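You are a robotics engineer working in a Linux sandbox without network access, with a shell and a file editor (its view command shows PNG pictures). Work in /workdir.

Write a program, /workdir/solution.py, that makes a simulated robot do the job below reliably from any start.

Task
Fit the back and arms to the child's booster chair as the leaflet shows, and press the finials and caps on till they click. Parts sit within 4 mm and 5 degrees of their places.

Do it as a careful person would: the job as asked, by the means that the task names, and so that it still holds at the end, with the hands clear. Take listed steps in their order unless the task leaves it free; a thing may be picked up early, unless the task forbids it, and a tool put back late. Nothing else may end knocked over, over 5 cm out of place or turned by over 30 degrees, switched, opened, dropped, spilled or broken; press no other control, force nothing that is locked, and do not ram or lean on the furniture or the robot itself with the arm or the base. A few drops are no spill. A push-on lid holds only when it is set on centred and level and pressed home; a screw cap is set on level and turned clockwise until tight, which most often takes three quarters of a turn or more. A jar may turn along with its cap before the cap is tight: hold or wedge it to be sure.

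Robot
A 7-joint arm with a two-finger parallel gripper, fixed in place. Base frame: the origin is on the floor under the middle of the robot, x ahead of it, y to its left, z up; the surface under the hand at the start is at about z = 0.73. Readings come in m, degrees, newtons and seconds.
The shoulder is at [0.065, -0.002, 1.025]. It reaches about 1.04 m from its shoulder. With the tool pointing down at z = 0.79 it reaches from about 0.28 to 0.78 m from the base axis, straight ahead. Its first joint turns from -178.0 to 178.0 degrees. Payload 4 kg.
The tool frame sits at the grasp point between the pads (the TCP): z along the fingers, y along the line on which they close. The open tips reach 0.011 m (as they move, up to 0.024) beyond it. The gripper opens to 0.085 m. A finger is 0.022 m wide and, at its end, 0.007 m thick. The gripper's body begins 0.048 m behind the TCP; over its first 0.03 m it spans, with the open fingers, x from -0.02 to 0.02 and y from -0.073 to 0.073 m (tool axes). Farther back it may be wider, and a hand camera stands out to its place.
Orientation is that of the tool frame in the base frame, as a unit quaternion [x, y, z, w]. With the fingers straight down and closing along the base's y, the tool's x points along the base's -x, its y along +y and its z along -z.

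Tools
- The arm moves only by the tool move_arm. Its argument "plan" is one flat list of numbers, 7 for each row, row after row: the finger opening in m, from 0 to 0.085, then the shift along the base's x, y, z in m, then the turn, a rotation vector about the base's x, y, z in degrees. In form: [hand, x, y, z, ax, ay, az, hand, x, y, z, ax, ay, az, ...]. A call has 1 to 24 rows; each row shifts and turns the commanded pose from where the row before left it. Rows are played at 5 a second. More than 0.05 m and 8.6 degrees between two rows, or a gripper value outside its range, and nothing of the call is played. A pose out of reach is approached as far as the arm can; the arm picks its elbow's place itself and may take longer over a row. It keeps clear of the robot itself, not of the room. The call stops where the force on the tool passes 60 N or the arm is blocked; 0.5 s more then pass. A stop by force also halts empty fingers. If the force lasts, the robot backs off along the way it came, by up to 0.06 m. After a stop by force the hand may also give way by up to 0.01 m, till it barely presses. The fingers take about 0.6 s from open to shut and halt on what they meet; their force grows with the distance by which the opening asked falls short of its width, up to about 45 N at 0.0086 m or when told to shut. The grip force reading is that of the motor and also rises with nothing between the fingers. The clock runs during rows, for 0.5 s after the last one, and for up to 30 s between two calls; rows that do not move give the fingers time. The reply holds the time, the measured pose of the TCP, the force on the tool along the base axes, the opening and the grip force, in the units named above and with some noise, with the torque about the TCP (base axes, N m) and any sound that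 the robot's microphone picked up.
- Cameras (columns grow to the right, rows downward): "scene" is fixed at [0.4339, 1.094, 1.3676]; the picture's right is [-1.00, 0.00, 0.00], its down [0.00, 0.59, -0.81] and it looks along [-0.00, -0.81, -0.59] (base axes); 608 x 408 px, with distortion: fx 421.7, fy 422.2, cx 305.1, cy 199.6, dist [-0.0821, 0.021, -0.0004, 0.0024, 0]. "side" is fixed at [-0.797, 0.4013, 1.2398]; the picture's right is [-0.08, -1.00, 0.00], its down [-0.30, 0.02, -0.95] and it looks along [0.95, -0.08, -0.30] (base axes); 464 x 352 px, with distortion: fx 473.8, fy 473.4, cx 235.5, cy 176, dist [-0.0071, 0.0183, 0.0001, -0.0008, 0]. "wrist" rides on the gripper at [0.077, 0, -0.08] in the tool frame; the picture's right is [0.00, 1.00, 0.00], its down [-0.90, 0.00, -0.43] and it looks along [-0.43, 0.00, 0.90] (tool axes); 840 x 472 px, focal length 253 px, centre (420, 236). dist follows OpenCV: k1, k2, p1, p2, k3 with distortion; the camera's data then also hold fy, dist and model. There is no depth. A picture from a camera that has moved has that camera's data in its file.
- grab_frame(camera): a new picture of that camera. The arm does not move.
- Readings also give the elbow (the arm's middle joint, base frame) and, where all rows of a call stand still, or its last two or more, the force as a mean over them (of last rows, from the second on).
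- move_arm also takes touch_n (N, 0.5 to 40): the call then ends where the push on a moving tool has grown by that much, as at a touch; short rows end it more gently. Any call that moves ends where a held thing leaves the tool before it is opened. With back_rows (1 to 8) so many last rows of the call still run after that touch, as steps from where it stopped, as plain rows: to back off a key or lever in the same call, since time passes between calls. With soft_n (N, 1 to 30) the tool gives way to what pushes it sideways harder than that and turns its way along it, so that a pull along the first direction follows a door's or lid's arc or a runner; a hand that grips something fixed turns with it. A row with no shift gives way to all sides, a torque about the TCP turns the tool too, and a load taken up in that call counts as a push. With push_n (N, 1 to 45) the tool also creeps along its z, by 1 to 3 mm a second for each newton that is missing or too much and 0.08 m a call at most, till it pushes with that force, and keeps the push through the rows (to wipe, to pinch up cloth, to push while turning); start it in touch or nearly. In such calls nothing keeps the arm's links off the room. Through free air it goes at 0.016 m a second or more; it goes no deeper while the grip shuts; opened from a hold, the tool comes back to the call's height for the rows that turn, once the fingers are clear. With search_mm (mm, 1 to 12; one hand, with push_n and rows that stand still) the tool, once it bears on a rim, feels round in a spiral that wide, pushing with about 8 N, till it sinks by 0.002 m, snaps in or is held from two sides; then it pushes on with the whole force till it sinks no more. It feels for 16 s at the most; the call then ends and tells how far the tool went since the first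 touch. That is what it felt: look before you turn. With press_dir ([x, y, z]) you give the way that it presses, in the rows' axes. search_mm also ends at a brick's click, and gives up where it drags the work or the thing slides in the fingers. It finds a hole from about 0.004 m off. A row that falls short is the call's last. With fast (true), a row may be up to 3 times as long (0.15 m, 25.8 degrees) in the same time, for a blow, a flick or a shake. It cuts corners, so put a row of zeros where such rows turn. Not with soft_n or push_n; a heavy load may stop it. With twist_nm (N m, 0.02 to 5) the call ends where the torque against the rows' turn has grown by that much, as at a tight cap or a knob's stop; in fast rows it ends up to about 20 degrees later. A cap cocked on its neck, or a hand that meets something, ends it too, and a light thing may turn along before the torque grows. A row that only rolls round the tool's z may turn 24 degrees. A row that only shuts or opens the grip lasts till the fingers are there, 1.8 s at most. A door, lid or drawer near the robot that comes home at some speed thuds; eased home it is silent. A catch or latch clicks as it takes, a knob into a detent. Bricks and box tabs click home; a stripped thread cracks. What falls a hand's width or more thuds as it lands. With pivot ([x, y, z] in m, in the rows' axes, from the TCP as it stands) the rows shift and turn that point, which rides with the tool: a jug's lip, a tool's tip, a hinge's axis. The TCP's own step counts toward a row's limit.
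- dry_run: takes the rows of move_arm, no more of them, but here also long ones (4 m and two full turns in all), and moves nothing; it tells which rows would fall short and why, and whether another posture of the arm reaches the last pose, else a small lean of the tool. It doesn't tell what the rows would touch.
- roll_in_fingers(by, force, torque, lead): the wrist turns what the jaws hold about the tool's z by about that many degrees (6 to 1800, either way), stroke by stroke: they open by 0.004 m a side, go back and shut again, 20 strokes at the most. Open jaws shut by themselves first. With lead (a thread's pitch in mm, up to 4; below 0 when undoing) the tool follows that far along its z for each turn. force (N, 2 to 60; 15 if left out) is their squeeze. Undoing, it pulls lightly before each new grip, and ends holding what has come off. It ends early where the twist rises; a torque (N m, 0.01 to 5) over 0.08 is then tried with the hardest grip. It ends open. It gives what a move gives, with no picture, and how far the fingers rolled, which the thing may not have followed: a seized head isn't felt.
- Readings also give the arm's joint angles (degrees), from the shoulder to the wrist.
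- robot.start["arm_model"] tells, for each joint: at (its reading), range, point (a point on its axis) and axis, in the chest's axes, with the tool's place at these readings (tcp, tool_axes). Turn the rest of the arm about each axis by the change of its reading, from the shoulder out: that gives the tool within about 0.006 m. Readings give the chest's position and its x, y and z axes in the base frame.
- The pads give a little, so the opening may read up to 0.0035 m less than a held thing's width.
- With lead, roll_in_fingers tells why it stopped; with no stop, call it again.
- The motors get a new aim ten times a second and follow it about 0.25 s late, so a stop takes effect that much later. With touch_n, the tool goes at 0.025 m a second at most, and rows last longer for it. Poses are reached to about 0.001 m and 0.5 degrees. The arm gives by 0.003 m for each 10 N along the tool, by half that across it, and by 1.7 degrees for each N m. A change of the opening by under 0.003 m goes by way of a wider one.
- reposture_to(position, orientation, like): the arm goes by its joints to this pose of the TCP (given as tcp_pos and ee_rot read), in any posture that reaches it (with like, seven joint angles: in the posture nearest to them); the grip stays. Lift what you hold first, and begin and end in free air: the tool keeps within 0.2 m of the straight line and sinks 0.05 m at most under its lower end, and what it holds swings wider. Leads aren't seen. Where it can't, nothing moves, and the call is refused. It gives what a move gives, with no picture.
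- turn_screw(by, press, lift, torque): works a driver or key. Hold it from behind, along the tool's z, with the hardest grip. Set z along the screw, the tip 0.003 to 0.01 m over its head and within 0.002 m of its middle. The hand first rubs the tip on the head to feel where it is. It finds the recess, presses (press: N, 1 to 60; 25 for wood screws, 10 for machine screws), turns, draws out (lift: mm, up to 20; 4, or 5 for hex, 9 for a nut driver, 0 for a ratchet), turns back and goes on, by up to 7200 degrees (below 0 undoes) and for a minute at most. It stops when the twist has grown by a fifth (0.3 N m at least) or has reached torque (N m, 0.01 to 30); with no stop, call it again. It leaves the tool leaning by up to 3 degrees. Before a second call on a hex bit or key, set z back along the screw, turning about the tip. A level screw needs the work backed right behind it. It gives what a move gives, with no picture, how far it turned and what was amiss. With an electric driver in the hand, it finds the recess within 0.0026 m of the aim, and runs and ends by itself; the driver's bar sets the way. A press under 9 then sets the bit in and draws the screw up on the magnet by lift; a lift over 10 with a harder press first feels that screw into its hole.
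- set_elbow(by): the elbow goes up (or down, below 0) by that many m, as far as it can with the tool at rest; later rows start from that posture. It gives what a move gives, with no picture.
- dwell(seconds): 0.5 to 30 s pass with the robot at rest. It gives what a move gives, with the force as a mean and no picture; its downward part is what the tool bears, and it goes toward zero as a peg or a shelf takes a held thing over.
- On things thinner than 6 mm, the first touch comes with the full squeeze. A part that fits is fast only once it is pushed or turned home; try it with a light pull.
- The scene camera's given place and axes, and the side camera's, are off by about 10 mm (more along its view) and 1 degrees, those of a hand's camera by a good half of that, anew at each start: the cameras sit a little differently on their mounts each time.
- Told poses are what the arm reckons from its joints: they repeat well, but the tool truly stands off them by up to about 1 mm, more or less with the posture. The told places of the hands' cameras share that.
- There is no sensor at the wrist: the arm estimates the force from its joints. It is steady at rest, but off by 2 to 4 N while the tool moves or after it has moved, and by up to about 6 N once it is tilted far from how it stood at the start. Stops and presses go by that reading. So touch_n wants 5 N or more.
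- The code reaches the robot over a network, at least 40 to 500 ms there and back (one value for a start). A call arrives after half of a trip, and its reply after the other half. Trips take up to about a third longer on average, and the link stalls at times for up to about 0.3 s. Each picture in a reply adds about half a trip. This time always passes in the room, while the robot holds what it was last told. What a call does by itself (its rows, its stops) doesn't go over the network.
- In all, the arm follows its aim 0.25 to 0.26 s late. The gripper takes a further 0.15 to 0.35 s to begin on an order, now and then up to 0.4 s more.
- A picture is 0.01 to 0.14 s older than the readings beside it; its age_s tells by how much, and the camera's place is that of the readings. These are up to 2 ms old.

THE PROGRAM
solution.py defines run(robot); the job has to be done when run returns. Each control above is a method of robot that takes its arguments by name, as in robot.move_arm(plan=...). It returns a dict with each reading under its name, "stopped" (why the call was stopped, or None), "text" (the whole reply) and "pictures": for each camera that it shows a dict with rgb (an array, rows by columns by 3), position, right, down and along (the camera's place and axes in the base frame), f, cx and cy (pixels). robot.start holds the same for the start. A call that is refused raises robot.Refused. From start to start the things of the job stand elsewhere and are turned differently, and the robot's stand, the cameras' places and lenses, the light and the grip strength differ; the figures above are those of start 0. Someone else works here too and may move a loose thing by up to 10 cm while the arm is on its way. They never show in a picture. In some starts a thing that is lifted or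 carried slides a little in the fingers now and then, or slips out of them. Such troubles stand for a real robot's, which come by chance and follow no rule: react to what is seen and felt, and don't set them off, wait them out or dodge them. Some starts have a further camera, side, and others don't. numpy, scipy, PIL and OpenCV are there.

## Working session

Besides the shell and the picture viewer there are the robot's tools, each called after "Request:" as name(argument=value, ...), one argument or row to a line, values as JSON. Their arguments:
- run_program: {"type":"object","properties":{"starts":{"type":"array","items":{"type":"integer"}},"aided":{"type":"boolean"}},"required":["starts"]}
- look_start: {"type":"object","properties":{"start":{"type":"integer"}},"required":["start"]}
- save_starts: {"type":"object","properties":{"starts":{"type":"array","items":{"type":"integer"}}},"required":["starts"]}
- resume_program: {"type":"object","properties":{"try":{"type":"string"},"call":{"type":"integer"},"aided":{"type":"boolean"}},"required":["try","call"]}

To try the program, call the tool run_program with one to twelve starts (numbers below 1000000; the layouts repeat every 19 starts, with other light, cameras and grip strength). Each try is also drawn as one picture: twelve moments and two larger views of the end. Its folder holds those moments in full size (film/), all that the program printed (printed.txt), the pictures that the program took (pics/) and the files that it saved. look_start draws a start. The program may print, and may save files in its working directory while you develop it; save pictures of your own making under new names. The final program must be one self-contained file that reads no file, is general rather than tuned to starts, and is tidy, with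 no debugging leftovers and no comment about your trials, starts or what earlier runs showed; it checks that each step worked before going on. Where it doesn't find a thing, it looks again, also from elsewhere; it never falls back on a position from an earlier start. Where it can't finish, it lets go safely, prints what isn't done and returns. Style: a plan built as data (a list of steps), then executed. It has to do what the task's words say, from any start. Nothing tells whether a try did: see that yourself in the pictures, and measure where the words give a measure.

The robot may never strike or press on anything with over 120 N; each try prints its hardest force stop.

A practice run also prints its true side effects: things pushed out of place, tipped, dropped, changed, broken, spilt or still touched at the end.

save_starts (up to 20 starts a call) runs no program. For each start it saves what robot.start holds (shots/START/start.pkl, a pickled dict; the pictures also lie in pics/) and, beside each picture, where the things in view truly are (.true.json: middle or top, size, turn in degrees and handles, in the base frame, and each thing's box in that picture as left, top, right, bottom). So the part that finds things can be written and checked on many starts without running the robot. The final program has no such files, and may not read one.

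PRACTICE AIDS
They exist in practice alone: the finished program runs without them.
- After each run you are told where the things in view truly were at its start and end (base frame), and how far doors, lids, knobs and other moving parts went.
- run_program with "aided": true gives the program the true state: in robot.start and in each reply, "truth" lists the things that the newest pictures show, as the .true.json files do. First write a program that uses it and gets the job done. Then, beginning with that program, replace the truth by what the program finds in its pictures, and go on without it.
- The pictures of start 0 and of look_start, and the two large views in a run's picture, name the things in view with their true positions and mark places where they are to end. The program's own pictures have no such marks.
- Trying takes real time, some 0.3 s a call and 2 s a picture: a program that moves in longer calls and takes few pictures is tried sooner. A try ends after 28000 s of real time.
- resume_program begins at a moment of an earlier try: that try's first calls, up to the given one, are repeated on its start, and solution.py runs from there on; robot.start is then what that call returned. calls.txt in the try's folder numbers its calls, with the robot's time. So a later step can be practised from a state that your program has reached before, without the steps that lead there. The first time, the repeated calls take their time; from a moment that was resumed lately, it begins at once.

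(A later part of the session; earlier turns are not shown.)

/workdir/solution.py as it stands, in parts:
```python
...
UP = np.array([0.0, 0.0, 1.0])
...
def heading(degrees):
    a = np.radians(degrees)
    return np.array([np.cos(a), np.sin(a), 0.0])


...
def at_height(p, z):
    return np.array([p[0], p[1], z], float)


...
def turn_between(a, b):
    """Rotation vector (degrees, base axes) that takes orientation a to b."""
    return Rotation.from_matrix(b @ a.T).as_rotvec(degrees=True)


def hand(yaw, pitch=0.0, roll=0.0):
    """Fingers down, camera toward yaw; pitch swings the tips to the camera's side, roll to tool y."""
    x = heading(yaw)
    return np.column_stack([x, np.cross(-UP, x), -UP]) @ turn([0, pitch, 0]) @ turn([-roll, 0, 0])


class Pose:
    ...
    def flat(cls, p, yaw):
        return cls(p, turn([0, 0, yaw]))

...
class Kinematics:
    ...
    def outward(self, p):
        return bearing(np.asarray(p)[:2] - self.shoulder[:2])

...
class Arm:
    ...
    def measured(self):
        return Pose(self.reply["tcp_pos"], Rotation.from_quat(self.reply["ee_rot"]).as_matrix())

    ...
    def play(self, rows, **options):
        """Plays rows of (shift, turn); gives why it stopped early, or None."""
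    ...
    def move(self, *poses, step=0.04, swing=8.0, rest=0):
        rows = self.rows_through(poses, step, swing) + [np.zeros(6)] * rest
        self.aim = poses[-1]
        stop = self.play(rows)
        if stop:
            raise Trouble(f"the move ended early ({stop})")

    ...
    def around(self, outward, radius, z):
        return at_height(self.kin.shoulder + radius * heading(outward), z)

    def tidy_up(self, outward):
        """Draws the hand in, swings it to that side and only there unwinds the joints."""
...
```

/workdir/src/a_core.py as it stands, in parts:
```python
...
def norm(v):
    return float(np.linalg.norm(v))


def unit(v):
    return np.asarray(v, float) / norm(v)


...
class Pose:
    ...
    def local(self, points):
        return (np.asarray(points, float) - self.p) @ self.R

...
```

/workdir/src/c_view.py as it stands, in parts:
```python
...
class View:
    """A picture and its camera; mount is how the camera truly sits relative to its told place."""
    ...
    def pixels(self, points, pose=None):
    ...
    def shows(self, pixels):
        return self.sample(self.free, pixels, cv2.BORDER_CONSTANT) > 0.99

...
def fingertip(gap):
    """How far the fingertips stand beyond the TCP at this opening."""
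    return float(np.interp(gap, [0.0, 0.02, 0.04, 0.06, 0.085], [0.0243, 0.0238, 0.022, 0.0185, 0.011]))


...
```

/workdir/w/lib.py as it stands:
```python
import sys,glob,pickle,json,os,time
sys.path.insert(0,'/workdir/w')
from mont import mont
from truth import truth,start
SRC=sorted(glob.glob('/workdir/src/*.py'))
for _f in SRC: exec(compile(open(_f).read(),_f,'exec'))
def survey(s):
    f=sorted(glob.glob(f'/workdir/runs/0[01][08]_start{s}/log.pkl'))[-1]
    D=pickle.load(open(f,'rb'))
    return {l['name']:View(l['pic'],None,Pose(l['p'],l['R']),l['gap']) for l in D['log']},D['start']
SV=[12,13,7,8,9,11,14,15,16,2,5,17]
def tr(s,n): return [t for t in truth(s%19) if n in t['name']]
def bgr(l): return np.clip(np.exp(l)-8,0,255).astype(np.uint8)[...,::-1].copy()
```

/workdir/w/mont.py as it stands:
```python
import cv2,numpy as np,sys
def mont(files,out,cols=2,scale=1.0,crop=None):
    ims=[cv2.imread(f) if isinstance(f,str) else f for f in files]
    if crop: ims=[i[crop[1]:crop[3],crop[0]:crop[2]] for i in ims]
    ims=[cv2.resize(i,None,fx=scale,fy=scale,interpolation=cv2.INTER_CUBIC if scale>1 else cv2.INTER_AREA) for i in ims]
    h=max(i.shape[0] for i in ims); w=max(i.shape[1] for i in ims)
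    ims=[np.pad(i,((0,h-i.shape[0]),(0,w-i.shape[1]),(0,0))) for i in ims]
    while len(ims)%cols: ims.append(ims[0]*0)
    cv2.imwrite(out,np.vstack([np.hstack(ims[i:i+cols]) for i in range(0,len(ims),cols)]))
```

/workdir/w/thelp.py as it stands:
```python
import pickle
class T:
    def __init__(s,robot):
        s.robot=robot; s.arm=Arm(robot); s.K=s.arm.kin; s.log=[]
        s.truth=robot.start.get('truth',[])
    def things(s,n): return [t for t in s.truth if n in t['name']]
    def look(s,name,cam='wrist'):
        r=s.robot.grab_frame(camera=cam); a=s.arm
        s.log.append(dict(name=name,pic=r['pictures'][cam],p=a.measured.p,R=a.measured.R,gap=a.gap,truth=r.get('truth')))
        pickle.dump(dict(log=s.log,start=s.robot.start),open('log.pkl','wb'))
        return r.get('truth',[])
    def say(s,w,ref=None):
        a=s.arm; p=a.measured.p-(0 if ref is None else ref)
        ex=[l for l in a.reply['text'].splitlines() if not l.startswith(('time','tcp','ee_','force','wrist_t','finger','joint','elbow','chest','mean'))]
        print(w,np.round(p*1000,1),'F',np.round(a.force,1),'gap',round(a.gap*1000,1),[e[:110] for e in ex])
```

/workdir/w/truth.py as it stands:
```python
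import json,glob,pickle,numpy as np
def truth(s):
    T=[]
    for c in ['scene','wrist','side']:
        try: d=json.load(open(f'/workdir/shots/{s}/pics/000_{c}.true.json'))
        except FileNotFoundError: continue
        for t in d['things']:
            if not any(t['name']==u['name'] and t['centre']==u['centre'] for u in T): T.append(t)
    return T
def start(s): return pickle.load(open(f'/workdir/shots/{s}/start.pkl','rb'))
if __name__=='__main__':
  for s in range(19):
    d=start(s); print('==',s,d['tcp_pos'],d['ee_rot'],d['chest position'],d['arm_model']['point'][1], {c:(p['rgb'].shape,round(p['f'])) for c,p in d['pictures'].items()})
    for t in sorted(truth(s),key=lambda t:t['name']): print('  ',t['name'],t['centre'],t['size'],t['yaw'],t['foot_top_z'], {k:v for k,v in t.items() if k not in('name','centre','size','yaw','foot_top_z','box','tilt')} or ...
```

Request:
run_program(
  starts=[9],
  aided=true,
)

```text
start 9: the program crashed; ended at 282 s after 126 calls; force stops 0; side effects: booster spindle4 is still touched; picture: runs/013_start9/film.png
truly, at the start (base frame, m): booster chair seat middle [0.415, 0.397, 0.759], turned -43.0 degrees; chair back post middle [0.627, 0.268, 0.844], turned -45.0 degrees; chair back post middle [0.594, 0.302, 0.844], turned -45.0 degrees; chair arm post middle [0.485, 0.127, 0.795], turned -45.0 degrees; chair arm post middle [0.451, 0.162, 0.795], turned -45.0 degrees; chair spindle middle [0.592, 0.233, 0.826], turned -45.0 degrees; chair spindle middle [0.558, 0.267, 0.826], turned -45.0 degrees; chair spindle middle [0.556, 0.198, 0.826], turned -45.0 degrees; chair spindle middle [0.522, 0.232, 0.826], turned -45.0 degrees; chair spindle middle [0.521, 0.162, 0.826], turned -45.0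 degrees; chair armrest middle [0.376, 0.621, 0.736], turned -54.0 degrees; chair armrest middle [0.238, 0.607, 0.736], turned -47.0 degrees; red crest rail middle [0.712, 0.219, 0.747], turned 41.0 degrees; red chair finial middle [0.122, 0.454, 0.741], turned 143.0 degrees; red chair finial middle [0.596, 0.463, 0.741], turned -124.0 degrees; dark armrest cap middle [0.211, 0.485, 0.738], turned 87.0 degrees
truly, at the end (base frame, m): booster chair seat middle [0.415, 0.396, 0.759], turned -44.0 degrees; chair back post middle [0.4, 0.537, 0.864], turned -122.0 degrees; chair back post middle [0.556, 0.387, 0.864], turned -123.0 degrees; chair arm post middle [0.218, 0.463, 0.742], turned 90.0 degrees; chair arm post middle [0.453, 0.279, 0.815], turned -29.0 degrees; chair spindle middle [0.595, 0.234, 0.826], turned -43.0 degrees; chair spindle middle [0.56, 0.267, 0.826], turned -43.0 degrees; chair spindle middle [0.563, 0.201, 0.826], turned -44.0 degrees; chair spindle middle [0.525, 0.231, 0.826], turned -43.0 degrees; chair spindle middle [0.526, 0.162, 0.826], turned -55.0 degrees; chair armrest middle [0.376, 0.621, 0.736], turned -54.0 degrees; chair armrest middle [0.238, 0.607, 0.736], turned -47.0 degrees; red crest rail middle [0.712, 0.219, 0.747], turned 41.0 degrees; red chair finial middle [0.122, 0.454, 0.741], turned 143.0 degrees; red chair finial middle [0.596, 0.463, 0.741], turned -124.0 degrees; dark armrest cap middle [0.211, 0.485, 0.738], turned 87.0 degrees
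grip [ 0.3 -0.1  0.3] F [ 0.1 -0.5  2.5] gap 14.8 []
  search [ 0.4  6.3 -2.9] F [-0.9  0.   9.1] gap 14.8 ['the tool went since the first touch: [-0.0021, 0.0047, -0.0024]']
  hops 0 [ 0.4  6.3 -2.9] F [-0.9  0.   9.1] gap 14.8 ['the tool went since the first touch: [-0.0021, 0.0047, -0.0024]']
grip [ 0.3  0.4 -0.1] F [-0.5  2.4  3.1] gap 14.8 []
  search [0.3 4.4 4.4] F [-0.9  0.4  9.3] gap 14.8 ['the tool went since the first touch: [-0.0018, 0.0049, -0.0028]']
  feel [1.9 5.2 1.4] F [-2.  -1.6 15.3] gap 14.8 []
  hops 0 [1.9 5.2 1.4] F [-2.  -1.6 15.3] gap 14.8 []
grip [ 0.  -0.1  0. ] F [-0.5  0.9  1.8] gap 22.4 []
  search [-2.  -3.7 -4.9] F [-0.5 -0.3  9.6] gap 22.0 ['the tool went since the first touch: [-0.0007, -0.0054, -0.0034]']
  hops 0 [-2.  -3.7 -4.9] F [-0.5 -0.3  9.6] gap 22.0 ['the tool went since the first touch: [-0.0007, -0.0054, -0.0034]']
grip [0.8 0.5 1.1] F [0.6 2.3 3.7] gap 22.4 []
  search [ 0.5 -2.3 16.6] F [-0.4  0.6 10. ] gap 22.0 ['the tool went since the first touch: [-0.0013, -0.005, -0.0038]']
  feel [-0.5 -0.6 15.6] F [-1.8  0.7  1.7] gap 22.0 ['stopped in row 3: the force on the tool changed by as much as was asked; the commanded pose now lies on the ro']
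  hops 25 [ 2.8  4.6 14.4] F [-0.2 -1.2  2.7] gap 22.0 ['stopped in row 5: the force on the tool changed by as much as was asked; the commanded pose now lies on the ro']
grip [ 0.1  0.2 -0.7] F [-1.1 -1.4  9.2] gap 62.0 []
Traceback (most recent call last):
  File "solution.py", line 387, in run
    carry(q,S([0.036*u,0.092,0]),0.135,ax+90,S.yaw+90,0.022,o)
    ~~~~~^^^^^^^^^^^^^^^^^^^^^^^^^^^^^^^^^^^^^^^^^^^^^^^^^^^^^
  File "solution.py", line 368, in carry
    arm.move(Pose(at_height(p,1.0),hand(yaw1)),Pose(at_height(pi,top+.03),lean(p,yaw1)),Pose(at_height(hi,top+.03),lean(h,yaw2)),Pose(at_height(h,1.02),hand(yaw2)))
    ~~~~~~~~^^^^^^^^^^^^^^^^^^^^^^^^^^^^^^^^^^^^^^^^^^^^^^^^^^^^^^^^^^^^^^^^^^^^^^^^^^^^^^^^^^^^^^^^^^^^^^^^^^^^^^^^^^^^^^^^^^^^^^^^^^^^^^^^^^^^^^^^^^^^^^^^^^^^^^^^
  File "solution.py", line 190, in move
    raise Trouble(f"the move ended early ({stop})")
<run_path>.Trouble: the move ended early (stopped in row 2: the held thing left the tool; the commanded pose is now the measured one)
```

```bash
cd /workdir; head -14 runs/013_start9/printed.txt | cut -c1-260
```

```text
grip [ 0.3 -0.1  0.3] F [ 0.1 -0.5  2.5] gap 14.8 []
  search [ 0.4  6.3 -2.9] F [-0.9  0.   9.1] gap 14.8 ['the tool went since the first touch: [-0.0021, 0.0047, -0.0024]']
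  hops 0 [ 0.4  6.3 -2.9] F [-0.9  0.   9.1] gap 14.8 ['the tool went since the first touch: [-0.0021, 0.0047, -0.0024]']
grip [ 0.3  0.4 -0.1] F [-0.5  2.4  3.1] gap 14.8 []
  search [0.3 4.4 4.4] F [-0.9  0.4  9.3] gap 14.8 ['the tool went since the first touch: [-0.0018, 0.0049, -0.0028]']
  feel [1.9 5.2 1.4] F [-2.  -1.6 15.3] gap 14.8 []
  hops 0 [1.9 5.2 1.4] F [-2.  -1.6 15.3] gap 14.8 []
grip [ 0.  -0.1  0. ] F [-0.5  0.9  1.8] gap 22.4 []
  search [-2.  -3.7 -4.9] F [-0.5 -0.3  9.6] gap 22.0 ['the tool went since the first touch: [-0.0007, -0.0054, -0.0034]']
  hops 0 [-2.  -3.7 -4.9] F [-0.5 -0.3  9.6] gap 22.0 ['the tool went since the first touch: [-0.0007, -0.0054, -0.0034]']
grip [0.8 0.5 1.1] F [0.6 2.3 3.7] gap 22.4 []
  search [ 0.5 -2.3 16.6] F [-0.4  0.6 10. ] gap 22.0 ['the tool went since the first touch: [-0.0013, -0.005, -0.0038]']
  feel [-0.5 -0.6 15.6] F [-1.8  0.7  1.7] gap 22.0 ['stopped in row 3: the force on the tool changed by as much as was asked; the commanded pose now lies on the ro']
  hops 25 [ 2.8  4.6 14.4] F [-0.2 -1.2  2.7] gap 22.0 ['stopped in row 5: the force on the tool changed by as much as was asked; the commanded pose now lies on the ro']
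```

```bash
cd /workdir && ls runs/013_start9 runs/013_start9/film; cut -c1-150 runs/013_start9/calls.txt | sed -n '1,22p;118,130p'; ls -la --time-style=full-iso runs/013_start9/pics | head
```

```text
runs/013_start9:
calls.txt
film
film.png
log.pkl
pics
printed.txt
solution.py

runs/013_start9/film:
00_0s.png
01_14s.png
02_35s.png
03_61s.png
04_75s.png
05_113s.png
06_126s.png
07_164s.png
08_199s.png
09_222s.png
10_260s.png
11_282s.png
1 1.0 s move_arm
2 3.5 s set_elbow
3 5.3 s move_arm
4 14.0 s reposture_to
5 17.1 s move_arm
6 19.2 s move_arm
7 20.2 s move_arm
8 22.1 s move_arm
9 23.6 s move_arm
10 29.2 s move_arm
11 31.6 s move_arm
12 32.6 s move_arm
13 33.7 s move_arm
14 34.8 s move_arm
15 34.9 s grab_frame
16 53.6 s move_arm
17 55.7 s move_arm
18 57.6 s move_arm
19 60.8 s move_arm
20 62.8 s move_arm
21 63.9 s move_arm
22 64.9 s move_arm
118 264.4 s move_arm
119 267.6 s move_arm
120 269.9 s move_arm
121 270.9 s move_arm
122 272.0 s move_arm
123 273.0 s move_arm
124 279.1 s move_arm
125 280.5 s move_arm
126 281.6 s move_arm
total 3620
drwxr-xr-x 2 agent agent   4096 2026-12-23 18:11:29.511297564 +0000 .
drwxr-xr-x 4 agent agent   4096 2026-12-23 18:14:05.412595933 +0000 ..
-rw-r--r-- 1 agent agent    278 1970-01-01 00:00:00.000000000 +0000 000_scene.json
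-rw-r--r-- 1 agent agent 329674 1970-01-01 00:00:00.000000000 +0000 000_scene.png
-rw-r--r-- 1 agent agent    277 1970-01-01 00:00:00.000000000 +0000 000_side.json
-rw-r--r-- 1 agent agent 264026 1970-01-01 00:00:00.000000000 +0000 000_side.png
-rw-r--r-- 1 agent agent    195 1970-01-01 00:00:00.000000000 +0000 000_wrist.json
-rw-r--r-- 1 agent agent 637973 1970-01-01 00:00:00.000000000 +0000 000_wrist.png
-rw-r--r-- 1 agent agent    202 1970-01-01 00:00:00.000000000 +0000 020_wrist.json
```

View /workdir/runs/013_start9/film.png

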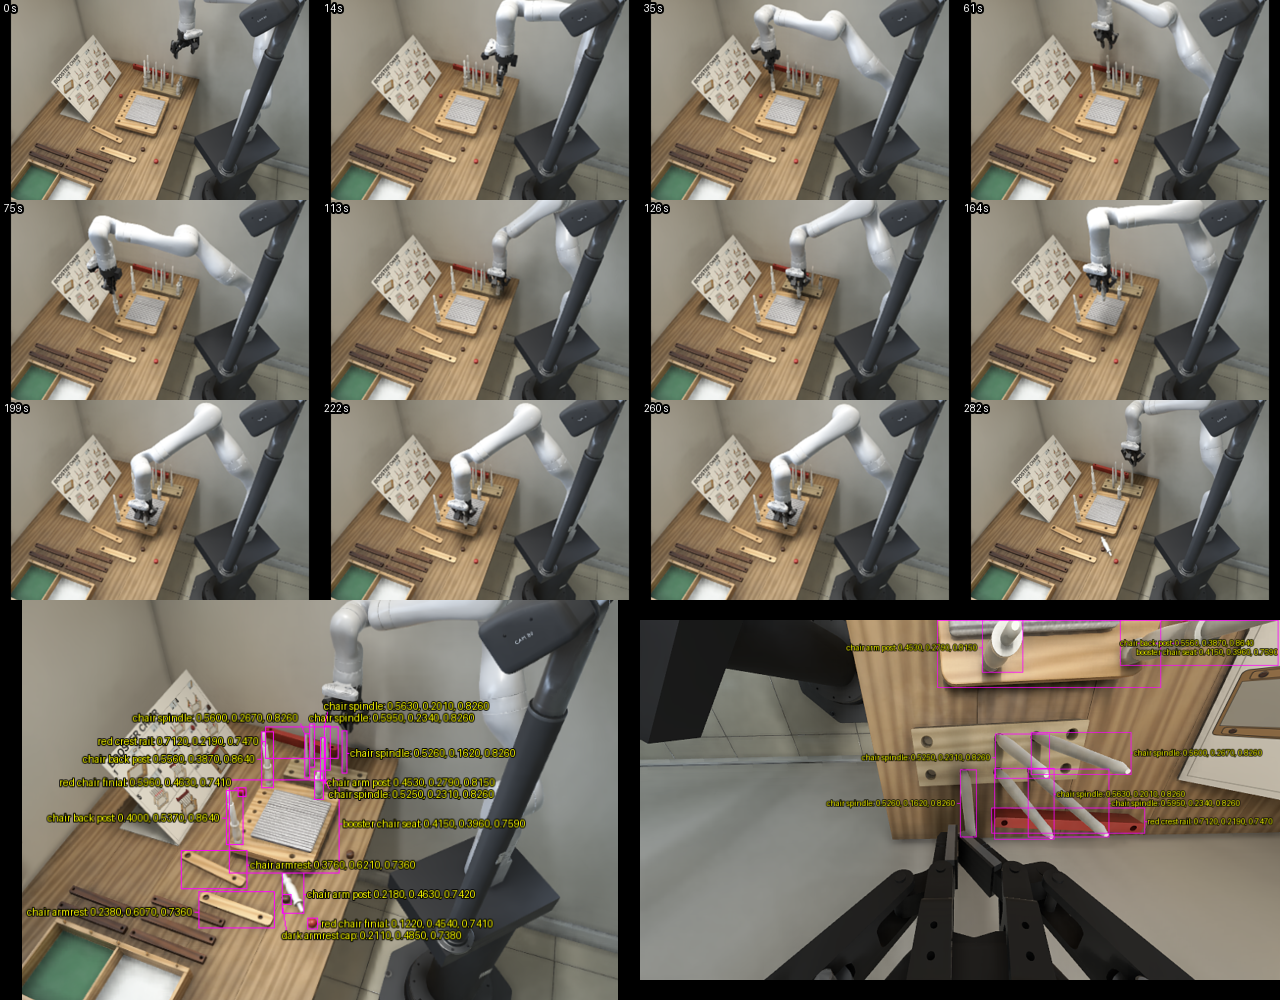

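```bash
cd /workdir
cat > w/t1.py <<'E'
def run(robot):
    t=T(robot); arm=t.arm; K=t.K
    se=t.things('seat')[0]; S=Pose.flat(at_height(se['centre'],0.776),se['yaw']); az=K.outward(S.p)
    arm.tidy_up(az)
    P=Pose(arm.around(az,0.60,0.95),hand(az-60)); arm.move(P,rest=1)
    B=np.column_stack([heading(az),heading(az+90),UP]); cmd=np.zeros(3); out=[]
    def go(name,*steps,rest=0):
        nonlocal cmd
        arm.play([np.r_[B@np.array(s)/1000,0,0,0] for s in steps]+[np.zeros(6)]*rest); cmd=cmd+np.sum(steps,0)
        e=(arm.measured.p-P.p)@B*1000-cmd; r=turn_between(P.R,arm.measured.R)@B
        print(name,np.round(cmd,1),'err',np.round(e,2),'rot',np.round(r,2))
    for ax in (1,0):
        for sg in (1,1,1,1,-1,-1,-1,-1,-1): go('step',np.eye(3)[ax]*0.5*sg)
    go('wait',(0,0,0),rest=5)
    for d in [(0,0,10),(0,0,-10),(0,0,10),(0,0,-10),(0,8,0),(0,-8,0),(8,0,0),(-8,0,0)]: go('big',d)
    for k in range(3):
        go('loop',(3,3,6),(0,0,0),(-1.5,-1.5,-3),(-1.5,-1.5,-3))
        go('  off',(3.5,3.5,6),(0,0,0),(-1.5,-1.5,-3),(-1.5,-1.5,-3))
    for a in (1,-1):
        go('kick',(8*a,8*a,8*a))
        v=np.array([1,1,1.])
        go('degauss',3*v,-5.2*v,3.8*v,-2.7*v,1.8*v,-1.1*v,0.4*v)
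    cam=np.array(robot.start['pictures']['scene']['position'])
    a2=K.outward(cam)
    for yaw,g in ((0,0.085),(90,0.085),(90,0.02),(180,0.02)):
        arm.opening=g; arm.move(Pose(arm.around(a2,0.56,1.12),hand(yaw)),rest=2); t.look(f'h{yaw}','scene'); t.look(f'w{yaw}')
    print(arm.reply['text'])
E
cat src/*.py w/thelp.py w/t1.py > solution.py
```

```text
(no output)
```

Request:
run_program(
  starts=[9],
  aided=true,
)

```text
start 9: the program ran to its end; ended at 71 s after 54 calls; force stops 0; side effects: none; picture: runs/014_start9/film.png
truly, at the start (base frame, m): booster chair seat middle [0.415, 0.397, 0.759], turned -43.0 degrees; chair back post middle [0.627, 0.268, 0.844], turned -45.0 degrees; chair back post middle [0.594, 0.302, 0.844], turned -45.0 degrees; chair arm post middle [0.485, 0.127, 0.795], turned -45.0 degrees; chair arm post middle [0.451, 0.162, 0.795], turned -45.0 degrees; chair spindle middle [0.592, 0.233, 0.826], turned -45.0 degrees; chair spindle middle [0.558, 0.267, 0.826], turned -45.0 degrees; chair spindle middle [0.556, 0.198, 0.826], turned -45.0 degrees; chair spindle middle [0.522, 0.232, 0.826], turned -45.0 degrees; chair spindle middle [0.521, 0.162, 0.826], turned -45.0 degrees; chair armrest middle [0.376, 0.621, 0.736], turned -54.0 degrees; chair armrest middle [0.238, 0.607, 0.736], turned -47.0 degrees; red crest rail middle [0.712, 0.219, 0.747], turned 41.0 degrees; red chair finial middle [0.122, 0.454, 0.741], turned 143.0 degrees; red chair finial middle [0.596, 0.463, 0.741], turned -124.0 degrees; dark armrest cap middle [0.211, 0.485, 0.738], turned 87.0 degrees
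truly, at the end (base frame, m): booster chair seat middle [0.415, 0.397, 0.759], turned -43.0 degrees; chair back post middle [0.627, 0.268, 0.844], turned -45.0 degrees; chair back post middle [0.594, 0.302, 0.844], turned -45.0 degrees; chair arm post middle [0.485, 0.127, 0.795], turned -45.0 degrees; chair arm post middle [0.451, 0.162, 0.795], turned -45.0 degrees; chair spindle middle [0.592, 0.233, 0.826], turned -45.0 degrees; chair spindle middle [0.558, 0.267, 0.826], turned -45.0 degrees; chair spindle middle [0.556, 0.198, 0.826], turned -45.0 degrees; chair spindle middle [0.522, 0.232, 0.826], turned -45.0 degrees; chair spindle middle [0.521, 0.162, 0.826], turned -45.0 degrees; chair armrest middle [0.376, 0.621, 0.736], turned -54.0 degrees; chair armrest middle [0.238, 0.607, 0.736], turned -47.0 degrees; red crest rail middle [0.712, 0.219, 0.747], turned 41.0 degrees; red chair finial middle [0.122, 0.454, 0.741], turned 143.0 degrees; red chair finial middle [0.596, 0.463, 0.741], turned -124.0 degrees; dark armrest cap middle [0.211, 0.485, 0.738], turned 87.0 degrees
0. 1. 0.] err [ 0.16 -0.45  0.  ] rot [0.12 0.23 0.22]
step [0.  0.5 0. ] err [ 0.03  0.2  -0.2 ] rot [0.05 0.32 0.22]
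step [0. 0. 0.] err [ 0.54 -0.32 -0.1 ] rot [0.12 0.23 0.22]
step [ 0.  -0.5  0. ] err [ 0.41  0.33 -0.4 ] rot [0.12 0.23 0.22]
step [ 0.5 -0.5  0. ] err [-0.09  0.33 -0.3 ] rot [0.12 0.23 0.22]
step [ 1.  -0.5  0. ] err [ 0.28  0.85 -0.2 ] rot [0.12 0.23 0.22]
step [ 1.5 -0.5  0. ] err [-0.29  0.78 -0.1 ] rot [0.12 0.23 0.22]
step [ 2.  -0.5  0. ] err [ 0.28  0.93 -0.3 ] rot [0.05 0.32 0.22]
step [ 1.5 -0.5  0. ] err [ 0.71  0.86 -0.1 ] rot [0.12 0.23 0.22]
step [ 1.  -0.5  0. ] err [0.2  0.64 0.1 ] rot [0.12 0.23 0.22]
step [ 0.5 -0.5  0. ] err [ 0.7   0.64 -0.1 ] rot [0.12 0.23 0.22]
step [ 0.  -0.5  0. ] err [0.18 0.13 0.2 ] rot [0.12 0.23 0.22]
step [-0.5 -0.5  0. ] err [0.76 0.19 0.1 ] rot [0.12 0.23 0.22]
wait [-0.5 -0.5  0. ] err [0.76 0.19 0.1 ] rot [0.12 0.23 0.22]
big [-0.5 -0.5 10. ] err [-0.4  -0.17  0.2 ] rot [0.12 0.23 0.22]
big [-0.5 -0.5  0. ] err [0.41 0.28 0.1 ] rot [0.05 0.32 0.22]
big [-0.5 -0.5 10. ] err [-0.1  0.1  0. ] rot [0.05 0.32 0.22]
big [-0.5 -0.5  0. ] err [0.27 0.29 0.3 ] rot [0.12 0.23 0.22]
big [-0.5  7.5  0. ] err [-0.35  0.33  0.3 ] rot [-0.04  0.25  0.22]
big [-0.5 -0.5  0. ] err [0.47 0.07 0.5 ] rot [0.12 0.23 0.22]
big [ 7.5 -0.5  0. ] err [-0.19 -0.34 -0.2 ] rot [0.05 0.32 0.22]
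big [-0.5 -0.5  0. ] err [ 0.13  0.3  -0.2 ] rot [0.12 0.23 0.22]
loop [-0.5 -0.5  0. ] err [0.26 0.15 0.  ] rot [0.12 0.23 0.22]
  off [0. 0. 0.] err [ 0.57  0.24 -0.3 ] rot [0.12 0.23 0.22]
loop [0. 0. 0.] err [0.64 0.31 0.2 ] rot [0.12 0.23 0.22]
  off [0.5 0.5 0. ] err [0.51 0.   0.3 ] rot [0.12 0.23 0.22]
loop [0.5 0.5 0. ] err [ 0.37  0.01 -0.1 ] rot [0.12 0.23 0.22]
  off [1. 1. 0.] err [0.12 0.13 0.2 ] rot [0.12 0.23 0.22]
kick [9. 9. 8.] err [ 0.31  0.67 -0.1 ] rot [-0.04  0.25  0.22]
degauss [9. 9. 8.] err [0.66 0.58 0.3 ] rot [0.12 0.23 0.22]
kick [ 1.  1. -0.] err [0.46 0.04 1.  ] rot [0.12 0.23 0.22]
degauss [ 1.  1. -0.] err [0.13 0.42 0.8 ] rot [0.12 0.23 0.22]
time: 70.1
tcp_pos: [-0.2544, 0.464, 1.1191]
ee_rot: [0.002, 1.0, 0.001, 0.0]
force: [-1.5, 1.9, 2.2]
mean force: [-1.49, 1.88, 2.43]
wrist_torque: [-0.23, -0.2, 0.06]
finger_gap: 0.02
finger_force: 0.1
joint angles: [105.0, 49.5, -75.7, 39.1, 53.0, 112.6, 33.4]
elbow: [-0.012, 0.3081, 1.3032]
joints allow a turn about the tool's z of: [170.0, -140.0]
chest position: [-0.0, 0.0001, 1.0248]
chest axes: [[1.0, 0.0, 0.0], [0.0, 1.0, 0.0], [0.0, 0.0, 1.0]]
```

```bash
cd /workdir; head -22 runs/014_start9/printed.txt | cut -c1-260
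```

```text
step [0.  0.5 0. ] err [-0.09  0.63 -0.1 ] rot [0.12 0.23 0.22]
step [0. 1. 0.] err [ 0.04 -0.02 -0.1 ] rot [0.12 0.23 0.22]
step [0.  1.5 0. ] err [-0.4   0.43 -0.2 ] rot [0.05 0.32 0.22]
step [0. 2. 0.] err [-0.34 -0.29  0.  ] rot [0.12 0.23 0.22]
step [0.  1.5 0. ] err [-0.34  0.21 -0.1 ] rot [0.12 0.23 0.22]
step [0. 1. 0.] err [ 0.16 -0.45  0.  ] rot [0.12 0.23 0.22]
step [0.  0.5 0. ] err [ 0.03  0.2  -0.2 ] rot [0.05 0.32 0.22]
step [0. 0. 0.] err [ 0.54 -0.32 -0.1 ] rot [0.12 0.23 0.22]
step [ 0.  -0.5  0. ] err [ 0.41  0.33 -0.4 ] rot [0.12 0.23 0.22]
step [ 0.5 -0.5  0. ] err [-0.09  0.33 -0.3 ] rot [0.12 0.23 0.22]
step [ 1.  -0.5  0. ] err [ 0.28  0.85 -0.2 ] rot [0.12 0.23 0.22]
step [ 1.5 -0.5  0. ] err [-0.29  0.78 -0.1 ] rot [0.12 0.23 0.22]
step [ 2.  -0.5  0. ] err [ 0.28  0.93 -0.3 ] rot [0.05 0.32 0.22]
step [ 1.5 -0.5  0. ] err [ 0.71  0.86 -0.1 ] rot [0.12 0.23 0.22]
step [ 1.  -0.5  0. ] err [0.2  0.64 0.1 ] rot [0.12 0.23 0.22]
step [ 0.5 -0.5  0. ] err [ 0.7   0.64 -0.1 ] rot [0.12 0.23 0.22]
step [ 0.  -0.5  0. ] err [0.18 0.13 0.2 ] rot [0.12 0.23 0.22]
step [-0.5 -0.5  0. ] err [0.76 0.19 0.1 ] rot [0.12 0.23 0.22]
wait [-0.5 -0.5  0. ] err [0.76 0.19 0.1 ] rot [0.12 0.23 0.22]
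big [-0.5 -0.5 10. ] err [-0.4  -0.17  0.2 ] rot [0.12 0.23 0.22]
big [-0.5 -0.5  0. ] err [0.41 0.28 0.1 ] rot [0.05 0.32 0.22]
big [-0.5 -0.5 10. ] err [-0.1  0.1  0. ] rot [0.05 0.32 0.22]
```

```bash
cd /workdir/w && cat > t.py <<'E'
from lib import *
D=pickle.load(open('/workdir/runs/014_start9/log.pkl','rb'))
ims=[]
for l in D['log']:
    if l['name'][0]!='h': continue
    V=View(l['pic']); P=Pose(l['p'],l['R']); s=4
    c=V.pixels(P([0,0,-0.10])); x0,y0=int(c[0]-70),int(c[1]-100)
    im=cv2.resize(np.pad(V.rgb,((200,200),(200,200),(0,0)))[y0+200:y0+400,x0+200:x0+340,::-1],None,fx=s,fy=s,interpolation=cv2.INTER_CUBIC)
    im=(255*(im/255.)**0.6).astype(np.uint8)
    ax=0 if l['name'] in('h0','h180') else 1
    for a in np.arange(-0.10,0.101,0.02):
        for z in np.arange(-0.24,0.021,0.02):
            q=[0,0,z]; q[ax]=a
            p=(V.pixels(P(q))-[x0,y0]+0.5)*s
            cv2.circle(im,(int(p[0]),int(p[1])),2,(0,0,255) if abs(a)<1e-6 or abs(z)<1e-6 or abs(z+0.1)<1e-6 or abs(z+0.2)<1e-6 else (0,255,0),-1)
    ims.append(im); print(l['name'],l['p'],V.pose.p)
mont(ims,'a.png',4,0.8)
E
python t.py
```

```text
h0 [-0.2546  0.4639  1.119 ] [-0.3983  0.6752  1.8016]
h90 [-0.2547  0.4641  1.1193] [-0.3983  0.6752  1.8016]
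h90 [-0.2546  0.4641  1.1195] [-0.3983  0.6752  1.8016]
h180 [-0.2544  0.464   1.1191] [-0.3983  0.6752  1.8016]
```

View /workdir/w/a.png

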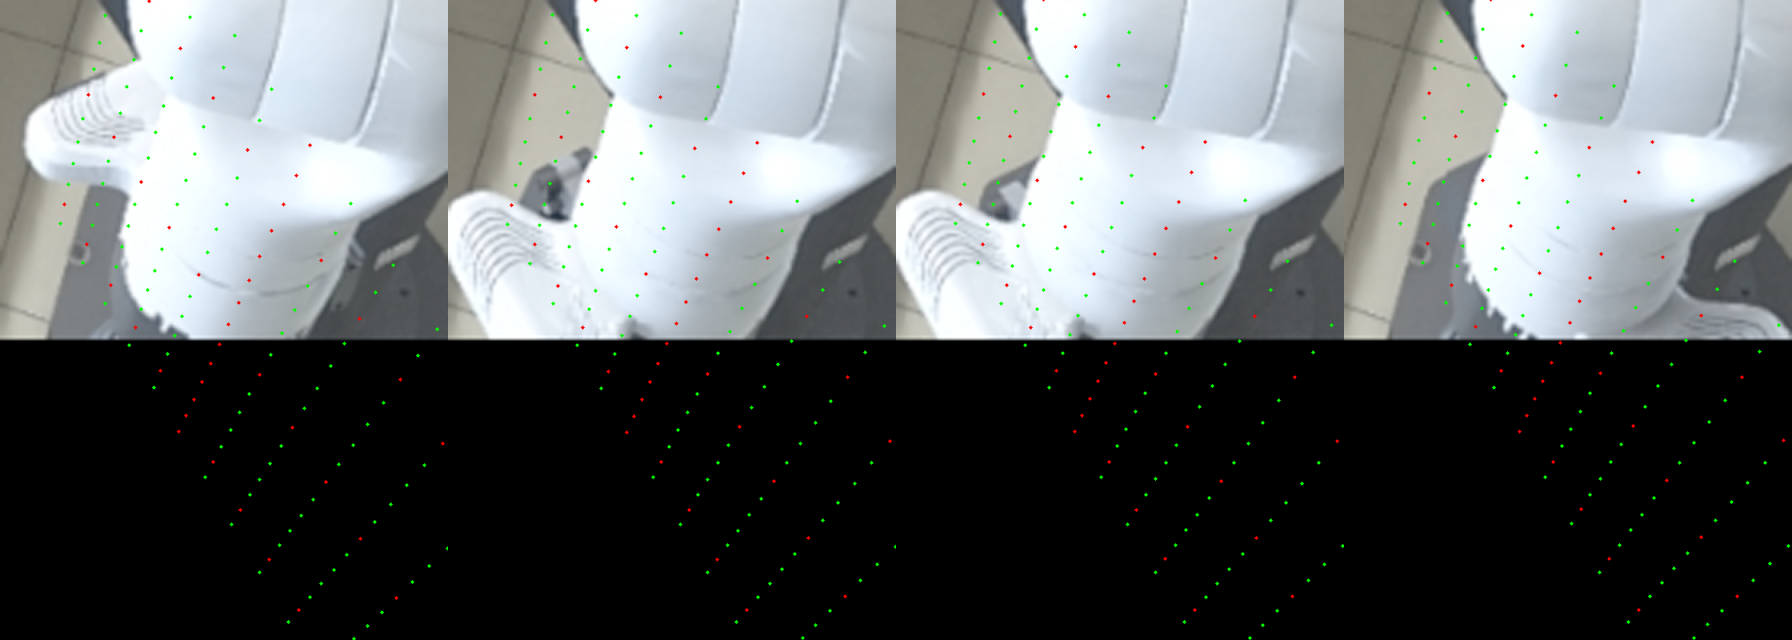

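```bash
cd /workdir/w && cat > t.py <<'E'
from lib import *
C=[]
for s in range(19):
    st=start(s); P=Pose(st['tcp_pos'],Rotation.from_quat(st['ee_rot']).as_matrix())
    for c in ('scene','side'):
        if c not in st['pictures']: continue
        V=View(st['pictures'][c]); px=V.pixels(P([[0,0,0.01],[0,0,-0.2]]))
        if not V.shows(px).all(): continue
        d=P.local(V.pose.p)-[0,0,-0.1]; res=norm(d)/V.focal[0]*1000
        C.append((s,c,res,unit(d),V,P))
for c in C: print(c[0],c[1],round(c[2],2),np.round(c[3],2))
pickle.dump([(c[0],c[1]) for c in C],open('/tmp/c.pkl','wb'))
E
python t.py
```

```text
0 scene 1.84 [-0.24  0.91 -0.33]
0 side 2.23 [ 0.99  0.02 -0.12]
4 scene 2.37 [ 0.81  0.48 -0.33]
4 side 4.58 [ 0.89  0.43 -0.13]
5 scene 1.78 [ 0.75  0.4  -0.53]
5 side 2.76 [ 0.95  0.23 -0.21]
6 scene 1.77 [ 0.84  0.36 -0.4 ]
6 side 3.9 [ 0.96  0.22 -0.15]
7 side 3.0 [ 0.51  0.86 -0.  ]
8 side 3.71 [ 0.86  0.51 -0.1 ]
9 scene 2.28 [ 0.71  0.45 -0.55]
10 scene 1.74 [-0.24  0.88 -0.41]
10 side 3.03 [ 0.89  0.43 -0.15]
11 scene 1.3 [ 0.56  0.5  -0.66]
12 side 2.96 [ 0.69  0.71 -0.16]
13 scene 1.93 [ 0.83  0.49 -0.29]
13 side 3.83 [ 0.74  0.67 -0.11]
14 scene 1.63 [-0.02  0.74 -0.67]
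15 scene 2.1 [ 0.29  0.73 -0.62]
16 scene 1.62 [ 0.08  0.88 -0.47]
16 side 2.03 [ 0.92  0.38 -0.06]
17 scene 1.76 [ 0.42  0.81 -0.41]
17 side 3.37 [ 0.49  0.83 -0.27]
18 scene 1.97 [-0.55  0.67 -0.5 ]
```

```bash
cd /workdir/w && cat > hm.py <<'E'
from lib import *
def hand_balls(gap):
    tip, inner = fingertip(gap), gap / 2
    shut = 1 - gap / 0.085
    balls = []
    def rod(a, b, r):
        n = int(np.ceil(norm(np.subtract(a, b)) / r)) + 1
        balls.extend([*p, r] for p in np.linspace(a, b, n))
    for s in (-1, 1):
        for x in (-1, 1):
            rod((x*0.007, s*(inner+0.004), tip-0.004), (x*0.007, s*(inner+0.004), tip-0.018), 0.0045)
            rod((x*0.005, s*(inner+0.008), tip-0.024), (x*0.005, s*(inner+0.008), tip-0.034), 0.008)
            rod((x*0.010, s*(inner+0.011), tip-0.043), (x*0.010, s*0.013, -0.075), 0.0095)
        rod((0, s*(inner+0.021), tip-0.049), (0, s*(0.058-0.007*shut), -0.088+0.024*shut), 0.012)
        rod((0, s*(0.058-0.007*shut), -0.088+0.024*shut), (0,s*0.03,-0.085), 0.012)
    rod((0,-0.016,-0.07),(0,0.016,-0.07),0.022)
    rod((0,0,-0.105),(0,0,-0.14),0.04)
    rod((0,0,-0.17),(0,0,-0.31),0.05)
    rod((0.079,0,-0.088),(0.045,0,-0.135),0.022)
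    rod((-0.05,-0.01,-0.122),(-0.05,0.01,-0.122),0.03)
    rod((0.06,-0.025,-0.17),(0.06,0.025,-0.17),0.025)
    return np.array(balls)
if __name__=='__main__':
  ims=[]
  for s,c in [(0,'scene'),(10,'scene'),(16,'scene'),(0,'side'),(16,'side'),(7,'side')]:
    st=start(s); P=Pose(st['tcp_pos'],Rotation.from_quat(st['ee_rot']).as_matrix()); V=View(st['pictures'][c])
    res=V.pose.local(P([0,0,-.1]))[2]/V.focal[0]; k=res/0.00045
    c0=V.pixels(P([0,0,-0.10])); M=np.array([[k,0,280-k*c0[0]],[0,k,300-k*c0[1]]])
    im=cv2.warpAffine(V.rgb[...,::-1],M,(560,600),flags=cv2.INTER_CUBIC); im=(255*(im/255.)**0.6).astype(np.uint8)
    m=np.zeros((600,560),np.uint8)
    for b in hand_balls(0.085):
        p=V.pixels(P(b[:3]))@M[:,:2].T+M[:,2]; r=b[3]/V.pose.local(P(b[:3]))[2]*V.focal[0]*k
        cv2.circle(m,(int(p[0]),int(p[1])),int(r),1,-1)
    cv2.drawContours(im,cv2.findContours(m,cv2.RETR_LIST,cv2.CHAIN_APPROX_NONE)[0],-1,(0,255,0),1)
    ims.append(im)
  mont(ims,'a.png',3,1.0); print(len(hand_balls(0.085)))
E
python hm.py
```

```text
102
```

View /workdir/w/a.png

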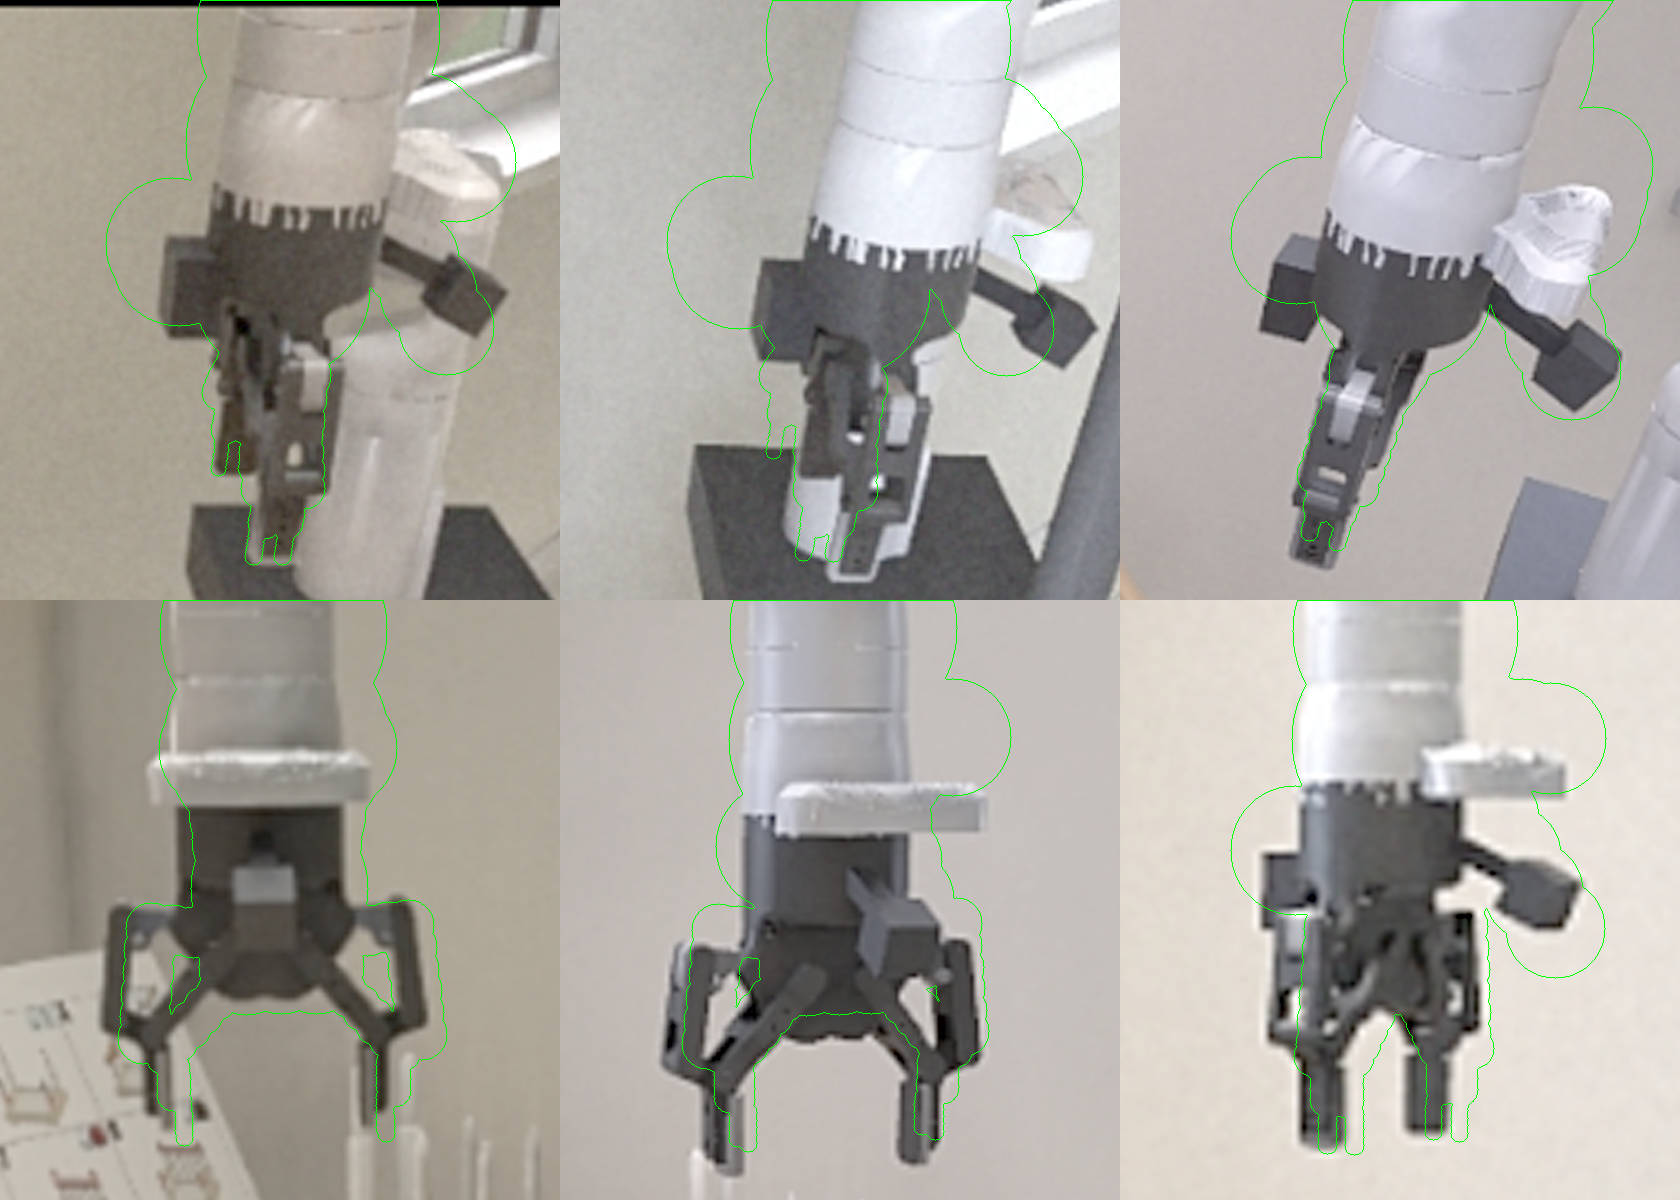

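```bash
cd /workdir/w && cat > t.py <<'E'
from lib import *
D=pickle.load(open('/workdir/runs/011_start9/log.pkl','rb'))
L=[l for l in D['log'] if l['name'] in('over',)]
ims=[cv2.resize(l['pic']['rgb'][175:300,385:475,::-1],None,fx=6,fy=6,interpolation=cv2.INTER_CUBIC) for l in L]
mont(ims,'/workdir/w/a.png',3,1.0)
D=pickle.load(open('/workdir/runs/004_start0/log.pkl','rb'))
print([(l.get('name'),) for l in (D['log'] if isinstance(D,dict) else D)])
E
python t.py
```

```text
Traceback (most recent call last):
  File "/workdir/w/t.py", line 7, in <module>
    print([(l.get('name'),) for l in (D['log'] if isinstance(D,dict) else D)])
            ^^^^^
AttributeError: 'tuple' object has no attribute 'get'
```

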